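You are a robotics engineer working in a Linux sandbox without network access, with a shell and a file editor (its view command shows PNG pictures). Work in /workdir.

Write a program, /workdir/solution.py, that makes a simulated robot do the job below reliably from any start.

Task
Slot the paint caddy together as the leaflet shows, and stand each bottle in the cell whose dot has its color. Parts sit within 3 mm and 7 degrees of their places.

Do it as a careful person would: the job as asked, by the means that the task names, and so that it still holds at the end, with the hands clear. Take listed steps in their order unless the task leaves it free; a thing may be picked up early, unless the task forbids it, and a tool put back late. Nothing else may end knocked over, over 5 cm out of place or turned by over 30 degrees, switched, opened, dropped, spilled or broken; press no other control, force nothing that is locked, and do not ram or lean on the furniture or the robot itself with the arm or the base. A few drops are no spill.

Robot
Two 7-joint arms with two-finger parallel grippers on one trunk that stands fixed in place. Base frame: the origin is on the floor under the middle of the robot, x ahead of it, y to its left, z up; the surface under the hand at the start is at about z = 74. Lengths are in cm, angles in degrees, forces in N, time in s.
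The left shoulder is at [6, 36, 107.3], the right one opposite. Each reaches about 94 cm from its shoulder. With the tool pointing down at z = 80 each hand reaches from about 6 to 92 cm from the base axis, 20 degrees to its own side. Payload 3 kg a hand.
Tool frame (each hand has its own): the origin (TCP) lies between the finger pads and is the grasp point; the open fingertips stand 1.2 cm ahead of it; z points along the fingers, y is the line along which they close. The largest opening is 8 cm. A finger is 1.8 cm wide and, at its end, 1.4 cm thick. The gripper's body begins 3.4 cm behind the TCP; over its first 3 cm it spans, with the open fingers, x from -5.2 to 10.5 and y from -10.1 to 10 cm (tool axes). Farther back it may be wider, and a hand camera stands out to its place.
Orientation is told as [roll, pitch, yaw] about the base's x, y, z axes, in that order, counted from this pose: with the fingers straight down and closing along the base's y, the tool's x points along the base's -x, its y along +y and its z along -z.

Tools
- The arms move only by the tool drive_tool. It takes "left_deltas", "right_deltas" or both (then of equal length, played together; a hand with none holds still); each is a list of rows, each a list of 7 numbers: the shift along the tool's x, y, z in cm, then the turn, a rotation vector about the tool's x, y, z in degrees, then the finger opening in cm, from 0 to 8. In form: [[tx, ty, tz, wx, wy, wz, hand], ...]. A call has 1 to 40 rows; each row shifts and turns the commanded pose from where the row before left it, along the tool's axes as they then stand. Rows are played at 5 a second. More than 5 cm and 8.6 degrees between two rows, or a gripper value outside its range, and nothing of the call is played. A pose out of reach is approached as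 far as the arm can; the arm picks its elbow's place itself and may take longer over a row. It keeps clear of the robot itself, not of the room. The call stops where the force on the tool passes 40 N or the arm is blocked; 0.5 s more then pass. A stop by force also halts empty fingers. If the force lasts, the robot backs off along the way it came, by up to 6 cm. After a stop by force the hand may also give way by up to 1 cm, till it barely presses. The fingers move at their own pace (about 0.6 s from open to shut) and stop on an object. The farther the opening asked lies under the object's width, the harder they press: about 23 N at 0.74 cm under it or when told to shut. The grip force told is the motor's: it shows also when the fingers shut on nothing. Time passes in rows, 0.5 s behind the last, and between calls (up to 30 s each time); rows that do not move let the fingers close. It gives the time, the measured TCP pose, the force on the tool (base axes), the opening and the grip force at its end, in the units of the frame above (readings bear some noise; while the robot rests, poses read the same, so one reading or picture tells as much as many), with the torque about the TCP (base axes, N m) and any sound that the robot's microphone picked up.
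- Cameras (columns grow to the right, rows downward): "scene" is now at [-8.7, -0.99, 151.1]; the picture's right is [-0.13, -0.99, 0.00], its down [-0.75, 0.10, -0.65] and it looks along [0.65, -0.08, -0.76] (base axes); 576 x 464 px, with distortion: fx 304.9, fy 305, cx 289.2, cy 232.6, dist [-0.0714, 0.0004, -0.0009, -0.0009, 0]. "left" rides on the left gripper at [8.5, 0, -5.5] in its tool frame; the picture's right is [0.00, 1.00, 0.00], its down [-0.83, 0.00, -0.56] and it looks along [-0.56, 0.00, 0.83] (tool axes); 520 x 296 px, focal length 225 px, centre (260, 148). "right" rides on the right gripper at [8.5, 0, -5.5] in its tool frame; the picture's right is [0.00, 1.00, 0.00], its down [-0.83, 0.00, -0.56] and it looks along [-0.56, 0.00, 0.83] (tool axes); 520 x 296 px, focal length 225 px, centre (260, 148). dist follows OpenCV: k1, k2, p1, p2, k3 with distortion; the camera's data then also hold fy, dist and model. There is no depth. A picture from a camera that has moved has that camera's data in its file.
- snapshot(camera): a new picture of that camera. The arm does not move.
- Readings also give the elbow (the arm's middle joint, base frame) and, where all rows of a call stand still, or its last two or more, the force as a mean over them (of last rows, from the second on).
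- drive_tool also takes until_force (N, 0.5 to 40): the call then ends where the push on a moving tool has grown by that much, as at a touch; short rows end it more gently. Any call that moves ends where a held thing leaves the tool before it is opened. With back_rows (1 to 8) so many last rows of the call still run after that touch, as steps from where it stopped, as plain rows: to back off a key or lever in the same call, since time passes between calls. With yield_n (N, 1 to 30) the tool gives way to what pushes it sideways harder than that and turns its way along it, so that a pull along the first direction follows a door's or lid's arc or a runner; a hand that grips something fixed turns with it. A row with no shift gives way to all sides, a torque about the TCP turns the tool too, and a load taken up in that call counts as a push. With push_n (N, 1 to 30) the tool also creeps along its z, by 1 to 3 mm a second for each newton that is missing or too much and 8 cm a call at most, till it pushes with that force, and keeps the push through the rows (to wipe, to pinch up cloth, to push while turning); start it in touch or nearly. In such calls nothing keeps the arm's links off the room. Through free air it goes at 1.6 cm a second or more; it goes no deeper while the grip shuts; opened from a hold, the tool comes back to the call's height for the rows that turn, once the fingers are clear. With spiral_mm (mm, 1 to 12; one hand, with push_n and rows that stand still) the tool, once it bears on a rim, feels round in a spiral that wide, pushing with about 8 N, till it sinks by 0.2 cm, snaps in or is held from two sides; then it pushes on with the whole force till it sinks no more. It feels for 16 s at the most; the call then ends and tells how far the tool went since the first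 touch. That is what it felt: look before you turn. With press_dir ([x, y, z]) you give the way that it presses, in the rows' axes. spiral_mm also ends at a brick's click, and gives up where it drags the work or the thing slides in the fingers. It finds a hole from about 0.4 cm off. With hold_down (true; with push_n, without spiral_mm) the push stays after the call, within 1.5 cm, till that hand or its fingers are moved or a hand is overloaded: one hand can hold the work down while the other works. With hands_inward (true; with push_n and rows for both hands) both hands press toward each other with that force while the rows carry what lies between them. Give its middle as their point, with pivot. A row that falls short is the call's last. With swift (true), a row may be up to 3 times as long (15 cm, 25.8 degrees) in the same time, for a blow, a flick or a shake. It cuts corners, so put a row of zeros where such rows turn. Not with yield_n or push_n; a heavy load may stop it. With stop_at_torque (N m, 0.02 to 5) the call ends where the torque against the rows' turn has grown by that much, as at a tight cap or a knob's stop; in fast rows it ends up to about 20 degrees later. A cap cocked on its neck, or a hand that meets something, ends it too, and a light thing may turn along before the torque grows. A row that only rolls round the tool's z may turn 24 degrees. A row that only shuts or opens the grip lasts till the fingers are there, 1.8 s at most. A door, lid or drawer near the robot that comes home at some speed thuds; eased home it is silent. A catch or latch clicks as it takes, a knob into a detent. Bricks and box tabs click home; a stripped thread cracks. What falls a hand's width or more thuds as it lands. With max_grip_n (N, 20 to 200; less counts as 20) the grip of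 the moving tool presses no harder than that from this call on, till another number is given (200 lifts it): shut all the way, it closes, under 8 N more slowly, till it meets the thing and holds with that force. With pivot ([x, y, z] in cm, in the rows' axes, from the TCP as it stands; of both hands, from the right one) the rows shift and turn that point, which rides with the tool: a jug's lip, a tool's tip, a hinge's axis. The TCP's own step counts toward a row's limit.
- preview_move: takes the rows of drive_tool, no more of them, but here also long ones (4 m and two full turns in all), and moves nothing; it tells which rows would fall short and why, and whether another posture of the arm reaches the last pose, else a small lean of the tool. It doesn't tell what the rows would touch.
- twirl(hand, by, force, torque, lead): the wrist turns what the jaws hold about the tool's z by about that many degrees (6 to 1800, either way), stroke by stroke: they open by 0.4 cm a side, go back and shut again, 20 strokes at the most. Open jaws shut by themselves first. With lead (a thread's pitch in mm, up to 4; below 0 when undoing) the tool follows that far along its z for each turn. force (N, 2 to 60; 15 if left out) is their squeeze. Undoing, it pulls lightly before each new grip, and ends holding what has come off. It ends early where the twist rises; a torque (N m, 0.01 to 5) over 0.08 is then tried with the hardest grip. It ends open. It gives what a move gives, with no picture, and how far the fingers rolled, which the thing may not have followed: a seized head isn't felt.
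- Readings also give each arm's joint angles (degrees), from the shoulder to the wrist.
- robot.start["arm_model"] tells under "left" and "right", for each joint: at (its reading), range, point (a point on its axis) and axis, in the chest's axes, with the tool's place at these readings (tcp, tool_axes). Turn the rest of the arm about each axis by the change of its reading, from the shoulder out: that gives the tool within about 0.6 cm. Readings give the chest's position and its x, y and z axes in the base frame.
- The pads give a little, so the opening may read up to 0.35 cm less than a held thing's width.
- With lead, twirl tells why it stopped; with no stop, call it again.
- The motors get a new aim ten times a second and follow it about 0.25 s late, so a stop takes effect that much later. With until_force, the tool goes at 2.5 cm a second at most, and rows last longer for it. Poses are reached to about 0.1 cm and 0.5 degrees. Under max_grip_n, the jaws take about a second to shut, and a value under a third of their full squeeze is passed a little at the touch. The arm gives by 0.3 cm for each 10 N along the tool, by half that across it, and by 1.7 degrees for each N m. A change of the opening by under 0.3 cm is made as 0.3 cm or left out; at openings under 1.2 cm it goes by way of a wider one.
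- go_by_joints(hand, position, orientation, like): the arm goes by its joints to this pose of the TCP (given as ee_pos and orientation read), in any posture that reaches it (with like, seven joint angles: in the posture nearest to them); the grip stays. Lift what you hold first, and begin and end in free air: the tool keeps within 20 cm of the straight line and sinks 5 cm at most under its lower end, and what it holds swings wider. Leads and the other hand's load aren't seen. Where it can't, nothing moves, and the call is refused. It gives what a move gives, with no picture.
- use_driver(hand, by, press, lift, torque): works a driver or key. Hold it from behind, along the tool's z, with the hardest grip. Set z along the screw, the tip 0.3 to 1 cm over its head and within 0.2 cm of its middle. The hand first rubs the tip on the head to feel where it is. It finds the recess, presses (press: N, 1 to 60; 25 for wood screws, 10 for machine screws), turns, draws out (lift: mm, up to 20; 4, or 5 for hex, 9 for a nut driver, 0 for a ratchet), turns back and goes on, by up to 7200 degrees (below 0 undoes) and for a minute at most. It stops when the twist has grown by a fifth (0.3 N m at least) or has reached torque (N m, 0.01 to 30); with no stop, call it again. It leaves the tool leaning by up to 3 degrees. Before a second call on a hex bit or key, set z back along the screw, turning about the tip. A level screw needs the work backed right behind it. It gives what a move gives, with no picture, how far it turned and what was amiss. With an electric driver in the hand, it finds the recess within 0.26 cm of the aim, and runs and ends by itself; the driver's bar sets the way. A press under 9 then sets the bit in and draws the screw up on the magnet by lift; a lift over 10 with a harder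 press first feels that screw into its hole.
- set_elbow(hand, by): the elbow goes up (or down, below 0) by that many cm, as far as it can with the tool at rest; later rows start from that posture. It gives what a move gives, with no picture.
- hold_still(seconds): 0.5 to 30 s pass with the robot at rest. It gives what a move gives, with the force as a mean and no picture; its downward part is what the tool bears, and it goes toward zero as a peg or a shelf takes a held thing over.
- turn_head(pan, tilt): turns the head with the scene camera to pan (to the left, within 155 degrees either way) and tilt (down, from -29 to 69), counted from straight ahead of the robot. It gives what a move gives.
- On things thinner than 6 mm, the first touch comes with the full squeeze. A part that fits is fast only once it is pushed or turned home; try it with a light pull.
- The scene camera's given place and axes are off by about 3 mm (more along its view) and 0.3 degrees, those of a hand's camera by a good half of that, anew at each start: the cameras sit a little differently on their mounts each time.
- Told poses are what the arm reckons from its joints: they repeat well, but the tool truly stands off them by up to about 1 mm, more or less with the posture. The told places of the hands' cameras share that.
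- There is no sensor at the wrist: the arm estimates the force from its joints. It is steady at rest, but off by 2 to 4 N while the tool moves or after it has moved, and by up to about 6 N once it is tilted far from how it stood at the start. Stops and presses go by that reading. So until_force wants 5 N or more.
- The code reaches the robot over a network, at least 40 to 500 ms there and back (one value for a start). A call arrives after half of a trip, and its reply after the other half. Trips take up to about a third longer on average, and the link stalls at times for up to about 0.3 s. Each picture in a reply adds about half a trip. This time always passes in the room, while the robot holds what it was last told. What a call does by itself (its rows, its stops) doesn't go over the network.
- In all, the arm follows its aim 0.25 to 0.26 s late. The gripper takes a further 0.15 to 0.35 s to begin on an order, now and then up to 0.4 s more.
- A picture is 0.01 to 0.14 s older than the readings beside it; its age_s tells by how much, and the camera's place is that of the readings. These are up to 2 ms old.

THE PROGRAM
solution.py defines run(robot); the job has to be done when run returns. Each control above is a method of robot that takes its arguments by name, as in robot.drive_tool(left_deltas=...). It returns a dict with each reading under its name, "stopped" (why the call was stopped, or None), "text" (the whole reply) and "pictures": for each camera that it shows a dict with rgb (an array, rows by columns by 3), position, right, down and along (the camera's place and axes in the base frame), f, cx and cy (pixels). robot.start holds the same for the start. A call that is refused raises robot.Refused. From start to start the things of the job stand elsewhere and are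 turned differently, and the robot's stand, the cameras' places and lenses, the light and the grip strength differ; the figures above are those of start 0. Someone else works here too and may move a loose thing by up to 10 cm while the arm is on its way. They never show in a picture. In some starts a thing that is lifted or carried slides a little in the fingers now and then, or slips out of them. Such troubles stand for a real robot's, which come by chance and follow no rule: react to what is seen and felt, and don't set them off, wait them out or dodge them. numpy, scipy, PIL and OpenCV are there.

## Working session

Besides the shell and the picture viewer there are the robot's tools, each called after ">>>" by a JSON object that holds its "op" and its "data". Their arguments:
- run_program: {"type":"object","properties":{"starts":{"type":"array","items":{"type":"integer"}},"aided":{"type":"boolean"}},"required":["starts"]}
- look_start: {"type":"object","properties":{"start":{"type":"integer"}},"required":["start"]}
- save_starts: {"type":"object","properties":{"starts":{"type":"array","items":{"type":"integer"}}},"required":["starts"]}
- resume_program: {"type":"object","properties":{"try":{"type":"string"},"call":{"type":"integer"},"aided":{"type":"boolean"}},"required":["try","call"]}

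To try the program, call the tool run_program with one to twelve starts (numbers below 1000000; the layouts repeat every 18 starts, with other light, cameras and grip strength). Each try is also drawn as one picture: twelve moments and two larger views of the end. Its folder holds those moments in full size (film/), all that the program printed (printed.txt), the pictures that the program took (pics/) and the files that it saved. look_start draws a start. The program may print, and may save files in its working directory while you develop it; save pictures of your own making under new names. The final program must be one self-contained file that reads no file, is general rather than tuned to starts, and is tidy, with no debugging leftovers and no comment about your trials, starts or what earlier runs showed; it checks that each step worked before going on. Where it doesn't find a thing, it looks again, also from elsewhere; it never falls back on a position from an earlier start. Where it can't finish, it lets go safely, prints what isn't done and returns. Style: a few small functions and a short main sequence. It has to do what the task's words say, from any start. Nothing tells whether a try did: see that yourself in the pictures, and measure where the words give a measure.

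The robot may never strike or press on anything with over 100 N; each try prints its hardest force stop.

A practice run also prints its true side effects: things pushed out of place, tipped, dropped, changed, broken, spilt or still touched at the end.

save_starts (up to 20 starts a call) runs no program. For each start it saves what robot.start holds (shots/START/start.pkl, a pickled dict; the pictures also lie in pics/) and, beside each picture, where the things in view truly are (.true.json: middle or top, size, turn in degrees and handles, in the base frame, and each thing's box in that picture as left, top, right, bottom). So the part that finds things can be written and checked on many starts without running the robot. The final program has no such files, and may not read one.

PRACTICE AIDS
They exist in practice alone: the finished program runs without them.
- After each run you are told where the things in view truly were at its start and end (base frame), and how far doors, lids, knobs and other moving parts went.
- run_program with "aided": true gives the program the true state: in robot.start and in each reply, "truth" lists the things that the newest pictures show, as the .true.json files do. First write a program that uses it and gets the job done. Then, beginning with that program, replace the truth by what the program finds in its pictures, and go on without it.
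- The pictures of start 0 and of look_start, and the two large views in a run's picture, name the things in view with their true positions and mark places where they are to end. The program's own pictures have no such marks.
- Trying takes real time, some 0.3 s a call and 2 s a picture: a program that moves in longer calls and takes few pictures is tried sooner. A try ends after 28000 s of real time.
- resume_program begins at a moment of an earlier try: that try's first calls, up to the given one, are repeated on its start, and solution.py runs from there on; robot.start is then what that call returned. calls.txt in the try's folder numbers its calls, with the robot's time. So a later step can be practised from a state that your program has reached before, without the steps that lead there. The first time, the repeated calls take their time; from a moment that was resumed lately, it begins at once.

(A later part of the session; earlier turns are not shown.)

```bash
cd /workdir; cat dev/p7_plan.py
```

```text
# ---------------------------------------------------------------- planning a grip

# A grip: the tool's pose in a thing's frame, the width held, the room to spare on the way in,
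# and how much deeper the fingers go if they meet nothing.
Grip = namedtuple('Grip', 'cost pose width slack sink', defaults=[0.0])
Plan = namedtuple('Plan', 'cost hand grip start goal')
SPOTS = {BOTTLE: [0], DIVIDER: [0, 2.2, -2.2], SIDE: [0, 4.4, -4.4, 8.8, -8.8], HANDLE: [0, 4.5, -4.5]}
TILTS, FLIPS = range(-48, 49, 12), (np.eye(4), spin(Z, 180))


def top_grips(shape, spots=()):
    """The ways to hold a thing by its top."""
    depth, width = (0.6, 2.5) if shape is BOTTLE else (0.8, THICK)
    return [Grip(abs(x) / 5 + (tilt / 20) ** 2, pose((x, 0, shape.height - depth), Y * tilt) @ DOWN, width, 2.0)
            for x in (*SPOTS[shape], *spots) for tilt in TILTS]


def tight_grips(shape):
    """The ways to hold a thing by its top, with those for where there is little room for the fingers."""
    grips = top_grips(shape, (4.6, -4.6) if shape is DIVIDER else ())
    return grips + [Grip(grip.cost + 4 + 4 * rise, shifted(grip.pose, Z * rise), grip.width, 1.0, rise)
                    for grip in grips if grip.pose[2, 2] < -0.97 for rise in (0, 0.7, 1.4)]


def body_grips(heights, tilts, flips):
    """Ways to hold a bottle by its body, with the wrist leaning toward the cap by tilt."""
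    return [Grip(abs(height - 4.2) / 2 + (tilt / 20) ** 2, pose(Z * height, Y * (tilt + 90)) @ flip @ pose(-0.35 * Z), 3.4, 1.4)
            for height in heights for tilt in tilts for flip in flips]


def stray_grips(shape):
    """The ways to hold a plate other than by its top: by two edges, or by its faces from an end or from below."""
    height = 1.6 if shape is HANDLE else shape.height
    spots = {DIVIDER: (2.2, 4.6, -2.2, -4.6), SIDE: (0, 4.4, 8.8, -4.4, -8.8), HANDLE: (0, 2, -2)}[shape]
    across = [(abs(x) / 5, pose((x, 0, shape.height - height / 2), X * 90) @ flip) for x in spots for flip in FLIPS]
    slack = 0.9 if shape is HANDLE else min(7.9 - height, 2)
    grips = [Grip(cost + 2 + abs(roll) / 4, T @ spin(X, roll) @ pose(Z * (height * abs(roll) / 115 - 1.25)), height, 0.9, 0.8)
             for cost, T in across for roll in (0, 6, -6, 12, -12)]
    grips += [Grip(cost + (tilt / 20) ** 2, T @ spin(Y, tilt) @ pose(-0.4 * Z), height, slack) for cost, T in across for tilt in TILTS[::2]]
    rims = [(shape.length / 5, pose((shape.length / 2 - 0.8, 0, 3.2), Y * -90))] + [(abs(x) / 5, pose((x, 0, 0.8))) for x in SPOTS[shape]]
    return grips + [Grip(cost + (tilt / 20) ** 2, T @ spin(Y, tilt) @ flip, THICK, 2.0) for cost, T in rims for tilt in TILTS[::2] for flip in FLIPS]


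def alike(shape, T):
    """The poses in which a thing looks the same."""
    return [T @ spin(Z, yaw) for yaw in range(0, 360, 180 if shape is not BOTTLE else 30 if T[2, 2] > 0.9 else 10)]


def starts_of(thing):
    """The poses in which a thing can be taken; a standing plate may be pulled a little askew, at a cost."""
    top = pose(Z * thing.shape.height)
    leans = (0, 4, -4, 7, -7, 10, -10) if thing.upright and thing.shape is not BOTTLE else (0,)
    return [(abs(lean), T @ top @ spin(X, lean) @ inv(top)) for T in alike(thing.shape, thing.pose) for lean in leans]


def way_out(T):
    """The steepest way along which open fingers at a tool pose slide off what lies between them."""
    return unit(Z - T[2, 1] * T[:3, 1])


def movable(bench, but):
    return [thing for thing in bench.loose if thing.shape is BOTTLE and thing.upright and thing is not but]


def cost_of(choice):
    return choice[0]


class Room:
    """The room that a hand has to move one thing. Standing bottles can be set aside, at a cost."""

    def __init__(self, bench, thing):
        self.fixed = Relief(bench.things(thing, *movable(bench, thing)), min(MAT, thing.cloud[:, 2].min()))
        self.bottles = Relief(movable(bench, thing), TABLE - 2)

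    def cheapest(self, hand, grip, poses, slack):
        """Of a thing's poses, which come with costs, the one in which the hand holds it most easily."""
        best, cloud = (np.inf, None), hand_cloud(grip.width + slack)
        downward = [(cost + hand.effort(T @ grip.pose), T) for cost, T in poses if (T @ grip.pose)[2, 2] < -0.5]
        for cost, T in sorted(downward, key=cost_of):
            if cost >= best[0]:
                break
            points = apply(T @ grip.pose, cloud)
            cost += self.fixed.crowding(points) + (8 if self.bottles.lift(points, 0.6) > 0 else self.bottles.crowding(points))
            best = min(best, (cost, T), key=cost_of)
        return best


def fits(shape, grip):
    """Whether the hand's body keeps off the thing that it holds."""
    return shape.gap(apply(grip.pose, BODY)).min() > 0.4


def plan(bench, thing, grips, goals):
    """The cheapest way to take a thing to one of the goals, which come with costs."""
    room, starts, best = Room(bench, thing), starts_of(thing), Plan(np.inf, None, None, None, None)
    for grip, hand in itertools.product(sorted(grips, key=cost_of), bench.hands):
        if grip.cost < best.cost and fits(thing.shape, grip):
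            pick, start = room.cheapest(hand, grip, starts, grip.slack)
            if grip.cost + pick < best.cost:
                put, goal = room.cheapest(hand, grip, goals, 0.6)
                best = min(best, Plan(grip.cost + pick + put, hand, grip, start, goal), key=cost_of)
    if best.hand is None:
        raise NoWay(f'no hand can move the {thing.shape.name} as it should')
    return best


def meeting(bench, relief, shape, first, second):
    """The best pose in the air, with its cost, at which a plate passes from one plan's hand to another's."""
    a, b = first.grip.pose[:3, 2], second.grip.pose[:3, 2]
    between = frames((first.grip.pose + second.grip.pose)[None, :3, 3] / 2, a + b, a - b)[0]
    points = np.vstack([shape.cloud[::9]] + [apply(way.grip.pose, BODY[::5]) for way in (first, second)])
    best = np.inf, None
    for x, y, yaw in itertools.product((-9, 0), (24, 12, 0), (0, 30, -30)):
        T = tool(bench.home[0] + x, bench.home[1] + y, MAT, yaw + 90 + 90 * first.hand.sign) @ inv(between)
        rise = relief.lift(apply(T, points), 1.6) + 2
        T = shifted(T, Z * rise)
        best = min(best, (rise / 5 + sum(way.hand.effort(T @ way.grip.pose) for way in (first, second)), T), key=cost_of)
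    return best


def plan_passing(bench, plate):
    """Plans for one hand to pick a fallen plate up somehow, and for the other to take its top and rack it."""
    shape, room, relief, best = plate.shape, Room(bench, plate), bench.relief(plate), (np.inf,)
    starts, goals, wide = starts_of(plate), resting_goals(bench, plate), (4.6, -4.6) if shape is DIVIDER else ()
    firsts = [Plan(grip.cost + cost, hand, grip, start, None) for grip in stray_grips(shape) if fits(shape, grip)
              for hand in bench.hands for cost, start in [room.cheapest(hand, grip, starts, grip.slack)]]
    seconds = [Plan(grip.cost + cost, hand, grip, None, goal) for top in top_grips(shape, wide) for flip in FLIPS
               for grip in [top._replace(pose=top.pose @ flip)] if fits(shape, grip)
               for hand in bench.hands for cost, goal in [room.cheapest(hand, grip, goals, 0.6)]]
    pairs = [(a.cost + b.cost, a, b) for a in firsts for b in seconds if a.hand is not b.hand and a.cost + b.cost < np.inf]
    near = cKDTree(hand_cloud(4))
    for cost, first, second in sorted(pairs, key=cost_of):
        if cost + 8 > best[0]:
            break
        gap = near.query(apply(inv(first.grip.pose) @ second.grip.pose, hand_cloud(2.6)[::3]), distance_upper_bound=3)[0].min()
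        if gap > 2:
            extra, T = meeting(bench, relief, shape, first, second)
            best = min(best, (cost + extra, first._replace(goal=T), second._replace(start=T)), key=cost_of)
    if best[0] == np.inf:
        raise NoWay(f'no hand can pick the fallen {shape.name} up')
    return best[1:]


def in_the_way(bench, thing, way):
    """The loose bottles that the hand would touch where it takes or leaves a thing."""
    points = np.vstack([apply(T @ way.grip.pose, hand_cloud(way.grip.width + slack))
                        for T, slack in ((way.start, way.grip.slack), (way.goal, 0.6))])
    return [bottle for bottle in movable(bench, thing) if Relief([bottle], TABLE - 2).lift(points, 0.6) > 0]


def free_spots(bench, thing, count):
    """Roomy places on the mat, with costs, best where both hands reach. The plates need room round the caddy."""
    offsets = grid(np.arange(-16, 17, 2.0), np.arange(-40, 41, 2.0), [0]).reshape(-1, 3)
    free = np.abs(offsets[:, 1]) > 23 if bench.open_seats(HANDLE) else (np.abs(offsets[:, 1]) > 17) | (offsets[:, 0] < -11)
    spots = bench.base[:3, 3] + offsets[free]
    spots = spots[bench.inside(spots) > 1]
    room = norm(np.vstack([other.cloud[::7] for other in bench.things(thing)])[:, None, :2] - spots[:, :2]).min(0)
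    reach = np.max([norm((spots - hand.shoulder)[:, :2]) for hand in bench.hands], 0)
    costs = (np.maximum(12 - room, 0) + np.maximum(7 - bench.inside(spots), 0) / 2 + norm(spots - thing.middle) / 20
             + 8 * (thing.fallen and thing.upright) * (reach > 76))
    chosen = []
    for k in np.argsort(costs):
        if room[k] > 4 and len(chosen) < count and all(norm(spots[k] - spots[j]) > 3 for j in chosen):
            chosen.append(k)
    return [(costs[k], flat(*spots[k, :2], MAT)) for k in chosen]


def resting_goals(bench, thing):
    """Where a thing can stand till it is needed: a bottle on the mat, a plate in an empty rack."""
    if thing.shape is BOTTLE:
        spots = free_spots(bench, thing, 6)
    else:
        others = Relief([other for other in bench.loose if other is not thing] + bench.caddy(), TABLE - 2)
        spots = [(norm(rack.middle - thing.middle) / 20 + 2 * (rack.shape.plate is not thing.shape), rack.pose)
                 for rack in bench.racks if rack.shape.plate.length >= thing.shape.length
                 and others.lift(apply(rack.pose, thing.shape.cloud), 0.6) < 0]
    return [(cost, T) for cost, spot in spots for T in alike(thing.shape, spot)]


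def seat_goals(bench, seat):
    """The poses in which a thing may be let go in its seat; a bottle may slide the last bit down its cell."""
    drops = (0, 0.7, 1.4, 2.1) if seat.shape is BOTTLE else (0,)
    return [(drop, shifted(T, Z * drop)) for T in alike(seat.shape, bench.seated(seat).pose) for drop in drops]


def plan_standing(bench, bottle):
    """Plans to stand a bottle up with the hand aslant; where there is no room for that, to lay it in the open."""
    slanted = body_grips([6.5], [40, 45], FLIPS[:1])
    if bench.inside(bottle.middle) > 4:
        with suppress(NoWay):
            return plan(bench, bottle, slanted, resting_goals(bench, bottle))
    others = Relief(bench.things(bottle))
    goals = [(cost, T @ LYING) for cost, spot in free_spots(bench, bottle, 4) for T in alike(BOTTLE, spot)]
    goals = [(cost + min(hand.effort(T @ slanted[0].pose) for hand in bench.hands)
              + others.crowding(apply(T @ slanted[0].pose, BODY)), T) for cost, T in goals]
    grips = body_grips([4.2, 1.8, 6.5], TILTS, FLIPS)
    return plan(bench, bottle, grips + [Grip(grip.cost + 5, grip.pose @ pose(-0.8 * Z), grip.width, 1.0, 0.8) for grip in grips], goals)


def plan_drag(bench, thing):
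    """Plans for a fingertip to draw a thing that cannot be gripped where it lies into the open."""
    if np.abs(thing.pose[2, ::2]).max() > 0.6 or BASE.gap(apply(inv(bench.base), thing.cloud)).min() < -0.35:
        raise NoWay(f'the {thing.shape.name} does not lie flat')
    others = bench.things(thing)
    raised, room = Relief(others, TABLE - 2), Relief(others)
    near = cKDTree(np.vstack([other.cloud[::5] for other in others if other.middle[2] + other.shape.height / 2 > thing.cloud[:, 2].min()])[:, :2])
    spot = thing.shape.height * 0.4 * Z if thing.shape is not DIVIDER else 2.4 * Z
    cloud, centre, best = thing.cloud[::3], apply(thing.pose, spot), Plan(np.inf, None, None, None, None)
    top = thing.cloud[norm((thing.cloud - centre)[:, :2]) < 1.4, 2].max()
    give, before = max(raised.lift(cloud, 0.2), 0.2) + 0.15, np.minimum(near.query(cloud[:, :2])[0], 8).mean()
    for way in ring(1, 24):
        path = list(itertools.takewhile(lambda by: raised.lift(cloud + by, 0.2) < give and bench.inside(centre + by) > 2,
                                        np.arange(1, 22)[:, None] * way))
        for k, by in enumerate(path):
            gain = np.minimum(near.query((cloud + by)[:, :2])[0], 8).mean() - before
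            cost = k / 10 - 3 * gain + 6 * (raised.lift(cloud + by, 0.2) > -0.5)
            if gain > 0.3 and cost < best.cost:
                for hand, yaw, tilt in itertools.product(bench.hands, range(0, 360, 30), (0, 20)):
                    tips = flat(*centre[:2], top + 0.1, yaw) @ spin(Y, -tilt) @ DOWN @ pose(-1.2 * Z - X * 0.9 * (tilt > 0))
                    extra = tilt / 10 + max(hand.effort(T) for T in (tips, shifted(tips, by))) / 4
                    if cost + extra < best.cost:
                        points = apply(tips, BODY)
                        extra += max(room.crowding(points + share * by - share * Z * (top - MAT - THICK) * (thing.shape is not BOTTLE)) for share in np.linspace(0, 1, 6))
                        best = min(best, Plan(cost + extra, hand, None, tips, shifted(tips, by)), key=cost_of)
    if best.hand is None:
        raise NoWay(f'the {thing.shape.name} cannot be drawn into the open')
    return best
```

```bash
cd /workdir; cat dev/p8_steps.py; cat dev/build.sh dev/x1.py dev/dbg.py dev/sum.sh dev/lib.py
```

```text
# ---------------------------------------------------------------- taking and setting

def lookouts(bench, hand, shape, grip):
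    """Two tool poses, the handier first, above and to either side of a grip: they show a plate's faces too."""
    aside = 3 if shape is BOTTLE else 3 + shape.height / 3
    poses = [shifted(grip @ pose(Y * sign * aside), Z * 6) for sign in (1, -1)]
    poses = [shifted(T, Z * max(0, bench.relief().lift(apply(T, hand_cloud(hand.opening)), 1.6))) for T in poses]
    poses.sort(key=lambda T: hand.stretch(T) + 0.3 * norm(T[:2, 3] - bench.base[:2, 3]))
    return [hand.within_reach(T) for T in poses]


def sight(bench, hand, thing, grip):
    """Corrects a thing's pose by looking at it from near where it will be gripped, unless it is hidden from there."""
    poses, views = lookouts(bench, hand, thing.shape, grip), []
    for T in poses if thing.fallen else [shifted(grip, Z * 6)] if thing.shape is BOTTLE else poses[:1]:
        bench.call(hand, T)
        views.append(hand.look())
    if sum(len(outline_of(view, [thing], bench.things(thing))) for view in views) < 30:
        note('  hidden')  # DEV
        return
    sure, seen = (settle if thing.fallen else refine)(thing, views, bench.things(thing))
    note('  seen', rel(inv(thing.pose) @ seen.pose), '%.2f' % sure, true_error(seen))  # DEV
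    if sure < 0.25:
        bench.loose.remove(thing)
        bench.phantoms.append(thing)
        raise Trouble(f'the {thing.shape.name} is not where it was')
    thing.pose = min(alike(thing.shape, seen.pose), key=lambda T: norm(turn_of(inv(T) @ thing.pose)))


def close_on(hand, shape, where, grip):
    """Slides the open fingers over a thing at a pose and shuts them."""
    goal = where @ grip.pose
    hand.move(goal @ pose(Z * grip.sink), step=0.25 if grip.sink else 0.5, until_force=6 if grip.sink else 10)
    if norm(hand.pose[:3, 3] - goal[:3, 3]) > 0.25 + grip.sink and (inv(goal) @ hand.pose)[2, 3] < -0.25:
        raise Trouble(f'the hand met something on its way to the {shape.name}')
    hand.grip(0)
    if not -0.4 < hand.width - grip.width < 0.25:
        raise Trouble(f'the fingers did not close on the {shape.name}')
    held = inv(grip.pose)
    hand.load = Thing(shape, shifted(held, (inv(hand.pose) @ where - held)[:3, 3] * (1, 0, 1)))
    hand.taken, hand.change = hand.load.pose, np.zeros(2)


def take(bench, thing, way):
    """Looks at a thing from close by, grips it and lifts it a little."""
    hand, grip, turn = way.hand, way.grip, inv(thing.pose) @ way.start
    note('TAKE', thing.shape.name, 'FALLEN' * bool(thing.fallen), thing.middle - bench.base[:3, 3], hand.side, 'cost %.1f' % way.cost, 'grip', rel(grip.pose @ DOWN).round(), grip.width, 'pick', np.hstack(hand.angles(way.start @ grip.pose)[:2]).round(), 'put', np.hstack(hand.angles(way.goal @ grip.pose)[:2]).round(), way.goal[2, 3].round(1))  # DEV
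    hand.opening = min(grip.width + grip.slack, 8)
    sight(bench, hand, thing, way.start @ grip.pose)
    goal = thing.pose @ turn @ grip.pose
    hand.travel(shifted(goal, way_out(goal) * 3.7), bench.relief())
    close_on(hand, thing.shape, thing.pose @ turn, grip)
    bench.loose.remove(thing)
    view, hand.origin = hand.look(), thing.pose @ turn
    spread = np.array([0.05, 0.05, 0.05, 0.3, 0.2, 0.3]) * (5 if thing.fallen else 1)
    steps = block((-0.4, 0.4), (0, 0), (-0.2, 0.2), step=0.1)
    held = scan(hand.held, [view], shifts(steps), bench.things(), 0.2 * norm(steps))[1]
    hand.load.pose = hand.taken = inv(hand.pose) @ fit([held], [view], spread, bench.things(), spans=(2, 1.5))[0]
    hand.load.seat = thing.seat
    note('  grip', rel(grip.pose @ hand.load.pose), hand.width, true_error(hand.held))  # DEV
    hand.move(shifted(hand.pose, Z * 2), step=0.5)


def track(hand, view, others, touched=False):
    """Finds how far the held thing has slid down between the pads since it was taken, or swung at a touch."""
    shape, taken = hand.load.shape, hand.pose @ hand.taken
    steps = grid(np.arange(-0.32, 1.0, 0.08), np.arange(-8, 8.1, 1) if touched else [0]).reshape(-1, 2)
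    steps = steps[hand.change[0] + steps[:, 0] > -0.1]
    poses = [shifted(hand.pose @ spin(Y, swing) @ hand.taken, -Z * slide) for slide, swing in hand.change + steps]
    costs = np.abs(steps) @ ((0.2, 0.003) if touched else (0.04, 0))
    score, thing = scan(Thing(shape, taken), [view], inv(taken) @ poses, others, costs)
    T, share = fit([thing], [view], [0.03, 0.05, 0.06, 0.3, 0.5, 0.3], others, spans=(2.5, 1.5, 1.5))
    if share > 0.2:
        hand.change = hand.change + steps[norm((poses - thing.pose).reshape(-1, 16)).argmin()]
        hand.load.pose = inv(hand.pose) @ T
    note('  track', hand.change, rel(inv(taken) @ T), '%.2f %.2f' % (score, share), true_error(hand.held))  # DEV


def observe(bench, hand, touched=False):
    view = hand.look()
    bench.follow_caddy([view], bench.loose + [hand.held])
    track(hand, view, bench.things(), touched)


def let_go(hand):
    hand.load = None
    hand.grip(min(hand.width + 0.8, 8))
    hand.move(shifted(hand.pose, way_out(hand.pose) * 4), step=1.5)


def confirm(bench, hand, seat):
    """Looks whether the plate that the hand has just left is home in its seat."""
    bench.call(hand, lookouts(bench, hand, seat.shape, shifted(hand.pose, -4 * Z))[0])
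    view = hand.look()
    bench.follow_caddy([view], bench.loose + [bench.seated(seat)])
    score, thing = bench.in_seat(seat, [view])
    note('  confirm', rel(inv(bench.seated(seat).pose) @ thing.pose), '%.2f' % score)  # DEV
    if score < 0.25 or not bench.sits(thing, seat):
        raise Trouble(f'the {seat.shape.name} is not home in its place')


def insert(bench, hand, seat, goal):
    """Brings the held thing over its seat, lines it up by sight and lowers it in."""
    shape, goal = seat.shape, inv(bench.base) @ goal
    drop = goal[2, 3] - seat.pose[2, 3]
    entry = (GROOVE if shape is DIVIDER else SIDE.height) - drop

    def aim(offset):
        return bench.base @ shifted(goal, offset) @ inv(hand.load.pose)

    bench.call(hand, aim(X * np.sign(goal[0, 3]) * (shape is BOTTLE) + Z * (entry + 2.5)))
    observe(bench, hand)
    for dither in ((0, 0, 0), (0, 0, 0), (0.12, 0, 0), (-0.12, 0, 0), (0, 0.07, 0), (0, -0.07, 0)):
        dither = np.multiply(dither, 1 if shape is DIVIDER else 2)
        hand.move(aim(Z * (entry + 0.8)), step=1)
        observe(bench, hand)
        hand.move(aim(dither + Z * (entry + 0.3)))
        touched = hand.move(aim(dither - Z * 0.3 * (drop < 0.1)), step=0.3, until_force=7)
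        left = (inv(bench.base @ goal) @ hand.held.pose)[2, 3]
        note('  push', dither, touched, 'left %.2f' % left, hand.reply[hand.side + '_force'])  # DEV
        if left < (0.25 if shape is DIVIDER else 1.0):
            let_go(hand)
            if shape is not BOTTLE:
                confirm(bench, hand, seat)
            bench.filled.append(seat)
            return
        hand.move(shifted(hand.pose, Z * (entry + 0.8 - left)), step=1)
        observe(bench, hand, touched=True)
    raise Trouble(f'the {shape.name} does not go into its place')


def set_down(bench, hand, goal):
    """Lowers the held thing till it rests at a goal, feeling for the gap if that is in a rack, and lets go."""
    thing = hand.load
    bench.call(hand, shifted(goal, Z * 3.5) @ inv(thing.pose))
    track(hand, hand.look(), bench.things())
    for aside in (0, 0.12, -0.12, 0.24, -0.24, 0.36, -0.36):
        aim = goal @ pose(Y * aside) @ inv(thing.pose)
        hand.move(shifted(aim, Z * 2.2), step=1)
        touched = hand.move(shifted(aim, Z * -0.5), step=0.3, until_force=6)
        note('  down', aside, touched, 'left %.2f' % (hand.pose[2, 3] - aim[2, 3]))  # DEV
        left = hand.pose[2, 3] - aim[2, 3]
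        if left < 1.05:
            let_go(hand)
            thing.pose, thing.fallen = goal, goal[2, 3] > MAT + 2 or (thing.shape is not BOTTLE and goal[2, 2] < 0.98)
            bench.loose.append(thing)
            return
        hand.move(shifted(hand.pose, Z * (2.3 - left)), step=1)
        if left > Rack.height + 0.3 or thing.shape is BOTTLE:
            break
    raise Trouble(f'something is in the way where the {thing.shape.name} should stand')


def pass_on(bench, first, second):
    """Hands the plate that one plan's hand holds over to the other's."""
    giver, taker, shape = first.hand, second.hand, first.hand.load.shape
    bench.call(giver, first.goal @ inv(giver.load.pose))
    sure, seen = settle(giver.held, [giver.look()], ())
    note('  PASS', rel(second.grip.pose @ DOWN).round(), rel(first.goal).round(), np.hstack(taker.angles(first.goal @ second.grip.pose)[:2]).round(), 'seen', rel(inv(giver.held.pose) @ seen.pose), '%.2f' % sure, true_error(seen))  # DEV
    where = seen.pose if sure > 0.25 else giver.held.pose
    taker.opening = second.grip.width + second.grip.slack
    away = unit(taker.pose[:3, 3] - giver.pose[:3, 3]) * (0, 1, 0)
    ready = where @ second.grip.pose @ pose(-4 * Z)
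    taker.travel(shifted(ready @ pose(-6 * Z), away * 10), bench.relief())
    taker.move(ready @ pose(-6 * Z), ready, step=2.5)
    close_on(taker, shape, where, second.grip)
    taker.origin, giver.load = second.goal, None
    giver.grip(min(giver.width + first.grip.slack, 8))
    giver.move(giver.pose @ pose(-10 * Z), shifted(giver.pose @ pose(-10 * Z), -away * 10), step=2.5)


def carry(bench, thing, way, onward=None, seat=None):
    """Carries out a plan, into a seat or on by the other hand, unless a bottle has to be set aside first."""
    for bottle in in_the_way(bench, thing, way)[:1]:
        thing, onward, seat = bottle, None, None
        way = plan(bench, bottle, top_grips(BOTTLE), resting_goals(bench, bottle))
    last = onward or way
    try:
        take(bench, thing, way)
        if onward:
            pass_on(bench, way, onward)
        if seat:
            insert(bench, last.hand, seat, last.goal)
        else:
            set_down(bench, last.hand, last.goal)
    except Trouble:
        way.hand.failed += [T @ way.grip.pose for T in (way.start, way.goal)]
        raise


def plan_righting(bench, thing):
    """The plans, for one hand or two, that bring a fallen thing back on its feet."""
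    if thing.shape is not BOTTLE or thing.pose[2, 2] > 0.3:
        with suppress(NoWay):
            return [plan(bench, thing, tight_grips(thing.shape), resting_goals(bench, thing))]
    return [plan_standing(bench, thing)] if thing.shape is BOTTLE else plan_passing(bench, thing)


def put_right(bench, thing):
    carry(bench, thing, *plan_righting(bench, thing))


def clear_round(bench, thing):
    """Moves the standing plate or bottle that is nearest to a fallen thing away from it."""
    def distance(other):
        return norm((other.cloud - thing.middle)[:, :2]).min()

    seats = {bench.seated(seat): seat for seat in bench.filled if seat.shape is DIVIDER and not bench.locked(seat)}
    standing = [other for other in bench.loose if other.pose[2, 2] > 0.97 and other is not thing] + list(seats)
    for other in sorted((other for other in standing if distance(other) < 9), key=distance):
        places = {T.tobytes(): (cost, T, None) for cost, T in resting_goals(bench, other)}
        if other.shape is DIVIDER:
            places |= {T.tobytes(): (cost, T, seat) for seat in bench.open_seats(DIVIDER) for cost, T in seat_goals(bench, seat)}
        goals = [(cost, T) for cost, T, _ in places.values() if distance(Thing(other.shape, T)) > 9.5]
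        if other in seats:
            bench.filled.remove(seats[other])
            bench.loose.append(other)
        try:
            way = plan(bench, other, tight_grips(other.shape), goals)
        except NoWay:
            if other in seats:
                bench.filled.append(seats[other])
                bench.loose.remove(other)
            continue
        note('CLEAR')  # DEV
        return carry(bench, other, way, seat=places[way.goal.tobytes()][2])
    raise NoWay(f'nothing round the {thing.shape.name} can be moved')


def drag(bench, thing):
    """Presses the shut fingers on a fallen thing and draws it into the open."""
    way = plan_drag(bench, thing)
    hand, by = way.hand, (way.goal - way.start)[:3, 3]
    note('DRAG', thing.shape.name, thing.middle - bench.base[:3, 3], 'by', by, hand.side, np.hstack(hand.angles(way.start)[:2]).round())  # DEV
    hand.opening = 0
    bench.call(hand, shifted(way.start, Z * 2))
    if not hand.move(shifted(way.start, Z * -1), step=0.3, until_force=5):
        raise Trouble(f'the {thing.shape.name} is not where it was')
    count, axes = int(norm(by) / 0.5), hand.pose[:3, :3]
    hand.drive([np.r_[by @ axes / count, 0, 0, 0]] * count, push_n=8, press_dir=(-Z @ axes).tolist())
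    note('  dragged', hand.measured[:3, 3] - way.goal[:3, 3], hand.reply[hand.side + '_force'], hand.reply['stopped'])  # DEV
    hand.pose = hand.measured
    hand.move(shifted(hand.pose, Z * 4))
    hand.opening = 8


def advance(bench):
    """Does the next piece of the job that can be done; what has fallen comes first."""
    fallen = sorted((thing for thing in bench.loose if thing.fallen), key=lambda thing: (thing.pose[2, 2] > 0.99, -thing.middle[2]))
    for remedy, thing in itertools.product((put_right, clear_round, drag), fallen):
        with suppress(NoWay):
            remedy(bench, thing)
            bench.known = False
            return
    seat = bench.open_seats()[0]
    due = [thing for thing in bench.loose if thing.shape is seat.shape and (thing.shape is not BOTTLE or thing.seat)]
    due.sort(key=lambda thing: (not thing.upright, norm((thing.middle - bench.base[:3, 3]) * (0.5, 1, 0))))
    for thing in due:
        with suppress(NoWay):
            if not thing.upright:
                return put_right(bench, thing)
            way = plan(bench, thing, top_grips(thing.shape), seat_goals(bench, thing.seat or seat))
            return carry(bench, thing, way, seat=thing.seat or seat)
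    for thing in due:
        thing.fallen = True
    raise NoWay(f'no {seat.shape.name} can be {"reached" if due else "found"}')


def clear_hands(bench):
    """Puts back what a hand still holds, or else lowers it till it rests, and draws both hands away."""
    for hand in sorted(bench.hands, key=lambda hand: hand.load is not None):
        with suppress(Trouble):
            if hand.load:
                set_down(bench, hand, hand.origin)
        with suppress(Trouble):
            if hand.load:
                hand.move(shifted(hand.pose, Z * (TABLE - hand.held.cloud[:, 2].min())), step=0.3, until_force=6)
        with suppress(Trouble):
            let_go(hand)
        hand.opening = 8


def run(robot):
    bench, troubles = Bench(robot), []
    for _ in range(60):
        try:
            if not bench.known or not bench.open_seats():
                bench.survey()
            if not bench.open_seats():
                break
            advance(bench)
        except Trouble as trouble:
            note('TROUBLE', trouble)  # DEV
            troubles.append(str(trouble))
            clear_hands(bench)
            bench.known = False
            if len(troubles) > 11 or troubles[-3:] == [str(trouble)] * 3 and isinstance(trouble, NoWay):
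                break
    for hand in bench.hands:
        with suppress(Trouble):
            bench.park(hand)
    note('OPEN', len(bench.open_seats()))  # DEV
    if bench.open_seats():
        print('Not done: still to go into the caddy are', dict(Counter(seat.shape.name for seat in bench.open_seats())))
        print('The last troubles:', '; '.join(troubles[-3:]))
    else:
        print('The caddy is built, and each bottle stands in the cell of its colour.')
#!/bin/bash
# build.sh [experiment.py] : development build with the logging wrapper
cd /workdir; cat dev/p[0-9]*_*.py $@ dev/dbg.py > solution.py; python3 -m py_compile solution.py


def DROPS(rng):
    when = lambda: rng.randint(1, 16) if rng.random() < 0.75 else rng.uniform(0.3, 0.95)
    return {('divider', rng.randint(1, 6)): when(), ('side', rng.randint(1, 2)) if rng.random() < 0.6 else ('handle', 1): when(), ('bottle', rng.randint(2, 9)): when()}


# ---- development wrapper
import pickle, time, traceback, random
np.set_printoptions(precision=2, suppress=True, linewidth=200)
MAXCALLS, MAXWALL = 1700, 2100
_LOG, _DUMPS, _T0, _NOW = [], [], time.time(), {}
DROPS = globals().get('DROPS', lambda rng: {})
def note(*a):
    with open('notes.txt', 'a') as f: print('[%d %.0f]' % (_NOW.get('n', 0), _NOW.get('time', 0)), *a, file=f)
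def rel(T): return np.r_[T[:3, 3], turn_of(T)]
def true_error(thing):
    ts = [t for t in _NOW.get('truth') or [] if thing.shape.name in t['name']]
    if not ts: return ''
    t = min(ts, key=lambda t: norm(np.array(t['centre']) - thing.middle))
    d = thing.middle - t['centre']
    return 'err %s tilt %s' % (d, t['tilt']) if norm(d) < 3 else ''
def dump(b, views, earlier):
    th = lambda t: (t.shape.name, t.pose, t.fallen, t.seat and b.seats.index(t.seat))
    _DUMPS.append(dict(n=_NOW['n'], views=[v.n for v in views], earlier=[v and v.n for v in earlier], base=b.base, home=b.home, dots=b.dots, area=b.area,
                       loose=[th(t) for t in b.loose], filled=[b.seats.index(s) for s in b.filled], racks=[(r.shape.plate.name, r.pose) for r in b.racks],
                       mounts={h.side: h.mount for h in b.hands}, start={k: v for k, v in _NOW['start'].items() if k != 'pictures'}))
_look = Hand.look
def _look2(self):
    v = _look(self); v.n = _NOW['n']; return v
Hand.look = _look2
_travel = Hand.travel
def _travel2(self, goal, relief):
    if self.load:
        k = self.load.shape.name; _NOW[k] = _NOW.get(k, 0) + 1
        _NOW['drop'] = _NOW['drops'].get((k, _NOW[k]))
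    _travel(self, goal, relief)
Hand.travel = _travel2
class Spy:
    def __init__(s, robot):
        s.r, s.start, s.Refused = robot, robot.start, robot.Refused
        _NOW.update(robot.start); _NOW['n'] = 0; _NOW['start'] = robot.start
        _NOW['drops'] = DROPS(random.Random(int(robot.start['pictures']['scene']['rgb'].sum())))
        if _NOW['drops']: note('drops', _NOW['drops'])
    def __getattr__(s, name):
        def call(**kw):
            if _NOW['n'] > MAXCALLS or time.time() - _T0 > MAXWALL: raise SystemExit('DEV cap')
            drop = _NOW.pop('drop', None) if name == 'drive_tool' else None
            if drop is not None:
                key = [k for k in kw if 'deltas' in k][0]; rows = kw[key]; j = min(int(drop * (len(rows) - 2)) if drop < 1 else min(drop, len(rows) - 2), 32)
                rows = (rows + [[0.] * 7] * 6)[:j + 6]; w = min(_NOW[key[:-6] + 'width'] + 1.0, 8.)
                kw[key] = [r[:6] + [w if j <= i < j + 3 else 0.] for i, r in enumerate(rows)]
            r = getattr(s.r, name)(**kw)
            _NOW['n'] += 1
            if drop is not None:
                r = dict(r); r['stopped'] = 'forced'; r[key[:-6] + 'width'] = 0.0; note('FORCED DROP', drop, r[key[:-6] + 'ee_pos'])
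            if name == 'snapshot':
                p = dict(r['pictures'][kw['camera']]); p['rgb'] = cv2.imencode('.png', p['rgb'])[1]
                _LOG.append((_NOW['n'], kw['camera'], p, {k: v for k, v in _NOW.items() if k.startswith(('left', 'right', 'time'))}, r.get('truth')))
                if r.get('truth') is not None: _NOW['truth'] = r['truth']
            else:
                _NOW.update({k: v for k, v in r.items() if k != 'truth'})
                if name != 'preview_move':
                    side = 'left' if 'left_deltas' in kw or kw.get('hand') == 'left' else 'right'
                    extra = [l for l in r['text'].split('\n') if not l.startswith(('left_', 'right_', 'time', 'chest', 'head pan', 'left joints allow', 'right joints allow'))]
                    with open('moves.txt', 'a') as f: print(_NOW['n'], r['time'], name[:5], side[0], r[side + '_ee_pos'], r[side + '_orientation'], 'F', r[side + '_force'], 'w', r[side + '_width'], r[side + '_gripper_force'], 'E', np.round(r[side + '_elbow']).astype(int), {k: v for k, v in kw.items() if 'deltas' not in k} or '', ' '.join(extra)[:260], file=f)
            return r
        return call
_run = run
def run(robot):
    try:
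        _run(Spy(robot))
    except BaseException:
        note(traceback.format_exc()[-900:])
    finally:
        pickle.dump(_LOG, open('log.pkl', 'wb')); pickle.dump(_DUMPS, open('dumps.pkl', 'wb')); note('wall', round(time.time() - _T0), 'cpu', round(time.process_time()))
#!/bin/bash
# sum.sh runprefix : short summary of runs
for d in /workdir/runs/$1_*; do echo "== $(basename $d): $(grep -c TAKE $d/notes.txt) takes, $(grep -c push $d/notes.txt) pushes, $(tail -1 $d/notes.txt)"; grep -E "${2:-TROUBLE|OPEN|Error|Trouble|SystemExit|FALLEN}" $d/notes.txt | grep -v "slipped.*forced" | cut -c1-${3:-130}; done
import glob, sys, time
sys.path.insert(0, '/workdir/dev')
from u import *
for f in sorted(glob.glob('/workdir/dev/p[0-9]*_*.py')): exec(compile(open(f).read(), f, 'exec'))
def note(*a): print(*a) if VERBOSE[0] else None
VERBOSE=[1]
def true_error(t): return ''
np.set_printoptions(precision=2, suppress=True, linewidth=170)
def draw(view, things, others=(), im=None, sc=3, col=(0,255,0)):
    if im is None: im = cv2.resize(np.clip(view.rgb*(130/max(view.rgb.mean(),70)),0,255).astype(np.uint8), None, fx=sc, fy=sc, interpolation=cv2.INTER_CUBIC)
    if things:
        P = outline_of(view, things, others)[:, :3]
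        if len(P):
            for q in view.project(P): cv2.circle(im, tuple(int(round(v)) for v in (q + .5) * sc - .5), 1 if sc>2 else 0, col, -1)
    return im
def truth(run): return pickle.load(open(f'runs/{run}/truth.pkl','rb'))
def rel(T): return np.r_[T[:3, 3], turn_of(T)]
def shots(run):
    """call number -> (camera, picture, readings, truth)"""
    out = {}
    for n, cam, p, rd, tr in pickle.load(open(f'runs/{run}/log.pkl', 'rb')):
        p['rgb'] = cv2.imdecode(p['rgb'], 1); out[n] = (cam, p, rd, tr)
    return out
def survey(s, tags, cache={}):
    if not cache: cache.update(pickle.load(open('/workdir/dev/mounts.pkl', 'rb')))
    V = views(f'005_start{s}')
    return [View(V[t], cache[s, t[0]][0], 8) for t in tags.split()], cache[s, 'L'][1]
STARTS = (0,1,2,3,4,7,8,11,12)
def dump(*a): pass
NAMED = dict(divider=DIVIDER, side=SIDE, handle=HANDLE, bottle=BOTTLE)
class Fake: pass
def replay(run, k, S=None):
    """the bench as it was at its k-th survey, with that survey's views and the earlier ones"""
    d = pickle.load(open(f'runs/{run}/dumps.pkl', 'rb'))[k]; S = S or shots(run)
    r = Fake(); r.start = d['start']; b = Bench(r)
    b.base, b.home, b.dots, b.area = d['base'], d['home'], d['dots'], d['area']
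    for name, T, fallen, seat in d['loose']:
        t = Thing(NAMED[name], T, fallen); t.seat = seat and b.seats[seat]; b.loose.append(t)
    b.filled = [b.seats[i] for i in d['filled']]; b.racks = [Thing(Rack(NAMED[n]), T) for n, T in d['racks']]
    for h in b.hands: h.mount = d['mounts'][h.side]
    V = lambda n: n and View(S[n][1], d['mounts'][S[n][0]], S[n][2][S[n][0] + '_width'])
    b.known = True; b.truth = {t['name'] + str(t['centre']): t for n in d['views'] for t in S[n][3] or []}; b.d = d
    return b, [V(n) for n in d['views']], [V(n) for n in d['earlier']]
```

```bash
cd /workdir; for s in 66 69 70 61; do echo == $s; grep elbow runs/018_start$s/notes.txt | awk 'NR%6==1' | cut -c1-150 | head -14; grep -c elbow runs/018_start$s/notes.txt; done; grep -h -i -E "joint [0-9]|other arm|end of" runs/018_*/moves.txt | cut -c1-330 | awk 'NR%8==1' | head -14
```

```text
== 66
[7 17]   elbow right [ 11.   1.  20. 123.  -1.  56.  62.] [ 11.   1.  20. 123.  -1.  56.  62.] [-0.01 -0.04 -0.01 -0.   -0.   -0.  ]
[28 61]   elbow left [  4.  19.  28. 113. -12.  51.   0.] [  4.  19.  28. 113. -12.  51.   0.] [ 0.01  0.01 -0.01 -0.   -0.    0.  ]
[194 444]   elbow right [23. 19. 19. 98.  1. 72. 41.] [23. 19. 19. 98.  1. 72. 41.] [ 0.    0.   -0.01  0.    0.    0.  ]
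[271 622]   elbow left [12. 42. 16. 92. -6. 58. 29.] [12. 42. 16. 92. -6. 58. 29.] [-0.    0.    0.01  0.   -0.   -0.  ]
[320 736]   elbow left [   3.   32.   17.  112.  -15.   38. -151.] [   3.   32.   17.  112.  -15.   38. -151.] [0.01 0.01 0.01 0.   0.   0.  ]
[363 824]   elbow right [ 12.  13.  16. 108.  -1.  64. -13.] [ 12.  13.  16. 108.  -1.  64. -13.] [-0.01  0.01 -0.    0.    0.    0.  ]
[433 1007]   elbow right [26. 18. 16. 98.  2. 72. 40.] [26. 18. 16. 98.  2. 72. 40.] [-0.    0.01  0.   -0.   -0.1  -0.  ]
[460 1070]   elbow left [  5.  13.  26. 116. -15.  44.  40.] [  5.  13.  26. 116. -15.  44.  40.] [ 0.  0. -0. -0. -0. -0.]
[508 1192]   elbow left [-10.  15.  42. 117. -21.  45.  43.] [-10.  15.  42. 117. -21.  45.  43.] [ 0.    0.01 -0.   -0.    0.   -0.  ]
[523 1217]   elbow left [-36.  12.  36. 117.  -9.  54. -75.] [-36.  12.  36. 117.  -9.  54. -75.] [-0.    0.   -0.01 -0.    0.    0.  ]
[560 1326]   elbow left [-46. -26.  25. 138.  12.  66. -28.] [-29. -24.  10. 139.   4.  65. -22.] [ 0.    0.02  0.01 -0.    0.   -0.1 ]
[579 1368]   elbow left [-20.   8.  26. 121.  -4.  52.  43.] [-20.   8.  26. 121.  -4.  52.  43.] [-0. -0.  0.  0. -0.  0.]
[597 1402]   elbow right [ 18.  32.  16.  84.  -9.  65. -53.] [ 18.  32.  16.  84.  -9.  65. -53.] [-0.01  0.   -0.01 -0.    0.    0.  ]
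[638 1515]   elbow left [  99.  -40. -105.  145.   10.    9. -173.] [ 109.  -25. -110.  141.   53.   18. -204.] [ 0.02  0.02 -0.01 -0.    0.13 -0.15]
169
== 69
[7 13]   elbow right [  7.  -4.  22. 130.   2.  54.  61.] [  7.  -4.  22. 130.   2.  54.  60.] [-0.01 -0.03  0.02 -0.    0.   -0.  ]
[27 46]   elbow left [ 18.  16.  20. 115.  -7.  49.  52.] [ 18.  16.  20. 115.  -7.  49.  52.] [-0.    0.01 -0.01  0.   -0.    0.  ]
[52 83]   elbow right [  6. -25. -16. 145.  -8.  60.  -4.] [  6. -25. -16. 145.  -8.  60.  -4.] [-0.    0.03 -0.   -0.1  -0.1   0.  ]
[146 298]   elbow left [ 16.  10.  20. 119. -13.  44.  44.] [ 16.  10.  20. 119. -13.  44.  44.] [ 0.01  0.    0.01  0.   -0.   -0.  ]
[262 502]   elbow left [ 33.  31. -21. 112.  16.  40.   2.] [ 13.  29.  -0. 112.  -0.  39.  13.] [ 0.01  0.02 -0.01 -0.1   0.    0.  ]
[352 643]   elbow right [ 18.   7.  22. 114.   4.  68.  38.] [ 18.   7.  22. 114.   4.  68.  38.] [ 0.01 -0.01 -0.01 -0.   -0.    0.  ]
[388 718]   elbow left [  8.  11.  28. 119. -15.  44.  46.] [  8.  11.  28. 119. -15.  44.  46.] [-0. -0.  0.  0. -0.  0.]
[430 812]   elbow right [ 36.  46.  16.  98. -22.  16.   0.] [ 45.  44.   8.  99.  -5.  14. -11.] [ 0.02  0.03  0.03  0.18 -0.41 -0.26]
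[469 890]   elbow right [-142.   35.  134.  144.  -27.   64.   11.] [-154.   30.  145.  145.  -19.   61.    4.] [0.   0.01 0.02 0.   0.   0.  ]
[485 914]   elbow right [-126.  -12.  135.  112.   10.   60.    5.] [-126.  -12.  135.  112.   10.   60.    5.] [ 0.    0.   -0.01 -0.   -0.    0.  ]
[517 975]   elbow left [ 23.  20. -18. 130.  12.  31.  -4.] [ 23.  20. -18. 130.  12.  31.  -4.] [ 0. -0.  0.  0.  0.  0.]
[542 1013]   elbow left [ 25.   0. -18. 129.  -0.  50. -33.] [ 25.   0. -18. 129.  -0.  50. -33.] [ 0.01 -0.01 -0.01  0.    0.   -0.1 ]
[557 1036]   elbow right [-116.  -25.  141.  102.   18.   60.  -71.] [-126.  -22.  153.  102.   12.   59.  -67.] [-0.01  0.01 -0.02  0.    0.   -0.  ]
[573 1067]   elbow left [ 12. -26. -22. 145. -11.  59.  -2.] [ 12. -26. -22. 145. -11.  59.  -2.] [-0.02  0.   -0.03  0.    0.    0.  ]
182
== 70
[7 13]   elbow right [  7. -12.  21. 137.   5.  54.  57.] [  7. -12.  21. 137.   5.  54.  57.] [-0.01 -0.01  0.    0.   -0.    0.  ]
[22 34]   elbow right [  9.   5.  28. 131.  -4.  45.  39.] [  9.   5.  28. 131.  -4.  45.  39.] [ 0.  0.  0. -0.  0. -0.]
[48 77]   elbow left [ 35.  -8. -21. 138.  -3.  49. -23.] [ 35.  -8. -21. 138.  -3.  49. -23.] [-0.   -0.   -0.01  0.   -0.   -0.  ]
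[64 102]   elbow right [  1. -10.  20. 136.   6.  59. -25.] [  1. -10.  20. 136.   6.  59. -25.] [-0.01  0.    0.01 -0.    0.    0.  ]
[94 169]   elbow left [ 18. -26. -20. 146. -10.  59.   4.] [ 17. -26. -20. 146. -10.  59.   4.] [ 0.02  0.01 -0.    0.   -0.    0.  ]
[125 217]   elbow left [ 34. -18. -30. 142. -10.  54. -28.] [ 34. -18. -30. 142. -10.  54. -28.] [ 0.01 -0.01 -0.01 -0.    0.   -0.  ]
[142 244]   elbow right [-15.  -2.  22. 126.   1.  56.   7.] [-15.  -2.  22. 126.   1.  56.   7.] [-0.  0.  0. -0.  0.  0.]
[187 335]   elbow right [ -5.  10.  35. 119.  -7.  53. -57.] [ -5.  10.  35. 119.  -7.  53. -57.] [ 0.  0.  0. -0. -0. -0.]
[223 418]   elbow right [ 79. -24. -48. 160.  -7.   8. -77.] [  46.  -18.   -6.  156.   47.   14. -116.] [-0.04 -0.01 -0.    0.07 -0.13 -0.04]
[259 481]   elbow right [ -0.   9.  30. 119.  -6.  53. -57.] [ -0.   9.  30. 119.  -6.  53. -57.] [ 0.   -0.   -0.01 -0.   -0.    0.  ]
[301 571]   elbow left [-25. -27.  20. 146.  10.  59. -13.] [-25. -27.  20. 146.  10.  59. -13.] [ 0.    0.01  0.01  0.    0.   -0.  ]
[332 622]   elbow right [  8.  -1. -20. 124.  -0.  56. -12.] [  8.  -1. -20. 124.  -0.  56. -12.] [0. 0. 0. 0. 0. 0.]
[361 680]   elbow left [  31.   38.   16.   97.  -14.   47. -128.] [  31.   38.   16.   97.  -14.   47. -128.] [ 0.01 -0.    0.   -0.   -0.   -0.  ]
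[394 732]   elbow left [ 35.  30. -16. 119.  15.  32.   8.] [ 35.  30. -16. 119.  15.  32.   8.] [0. 0. 0. 0. 0. 0.]
172
== 61
[7 14]   elbow right [  6.   3.  17. 120.  -1.  57.  58.] [  6.   3.  17. 120.  -1.  57.  58.] [-0.01 -0.01  0.03 -0.    0.    0.  ]
[30 58]   elbow left [ 18.  45.  22.  71. -17.  67. -39.] [ 30.  43.   5.  72.  -3.  66. -45.] [ 0.01  0.    0.   -0.   -0.    0.  ]
[200 419]   elbow right [  2.  34.  29.  81. -14.  73. -16.] [ 11.  32.  17.  82.  -7.  72. -20.] [ 0.01  0.02 -0.01  0.   -0.1  -0.01]
[268 562]   elbow left [  5.  39.  16. 104. -16.  40.  30.] [  5.  39.  16. 104. -16.  40.  30.] [-0.   -0.    0.01 -0.   -0.   -0.  ]
[366 756]   elbow left [ -6.  30.  17.  89. -10.  63. -67.] [ -6.  30.  17.  89. -10.  63. -67.] [ 0.   -0.01 -0.   -0.    0.    0.  ]
[400 849]   elbow left [ -4.  40.  21.  72. -14.  70. -62.] [ 10.  38.   1.  73.  -1.  69. -69.] [-0.01 -0.01 -0.03  0.1  -0.2   0.1 ]
[457 1020]   elbow left [  0.  46.  21.  85. -18.  54. -63.] [  9.  44.   9.  85.  -8.  52. -69.] [-0.02  0.06  0.01 -0.   -0.    0.  ]
[511 1123]   elbow right [12. 25. 18. 89. -3. 76. 31.] [12. 25. 18. 89. -3. 76. 31.] [ 0.01 -0.   -0.01  0.    0.    0.  ]
[546 1186]   elbow left [-14.   2.  17. 123.  -1.  56. -36.] [-14.   2.  17. 123.  -1.  56. -36.] [-0.02  0.01 -0.   -0.1   0.    0.  ]
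[581 1252]   elbow left [ -8.  27.  21.  94. -11.  61. -24.] [ -8.  27.  21.  94. -11.  61. -24.] [ 0.   -0.   -0.01  0.    0.   -0.  ]
[623 1332]   elbow right [ -0. -22. -17. 142.  -7.  59. -12.] [ -0. -22. -17. 142.  -7.  59. -12.] [-0.01  0.02 -0.02  0.    0.   -0.  ]
[682 1446]   elbow left [ 17.  38.  20.  78. -21.  59.  43.] [ 17.  38.  20.  78. -21.  59.  43.] [-0.    0.   -0.01 -0.    0.   -0.  ]
[720 1518]   elbow left [ 14.  39.  25.  78. -25.  59.  44.] [ 22.  37.  14.  79. -16.  58.  40.] [ 0.01 -0.02 -0.02 -0.    0.    0.  ]
[758 1588]   elbow left [ 12.  39.  28.  78. -26.  60.  45.] [ 18.  37.  19.  79. -20.  58.  42.] [ 0.01  0.03 -0.02  0.1  -0.   -0.  ]
91
773 1805.2 drive l [67.66, 4.48, 102.69] [-0.8, 11.9, -2.5] F [-1.7, 2.0, -0.7] w 2.52 24.3 E [ 37  36 118]  left hand out of reach, approached as far as the arm can: row 14 (row 14: joint 1 at its end (1 is at the shoulder); short by 0.4 cm and 2.0 degrees)
```

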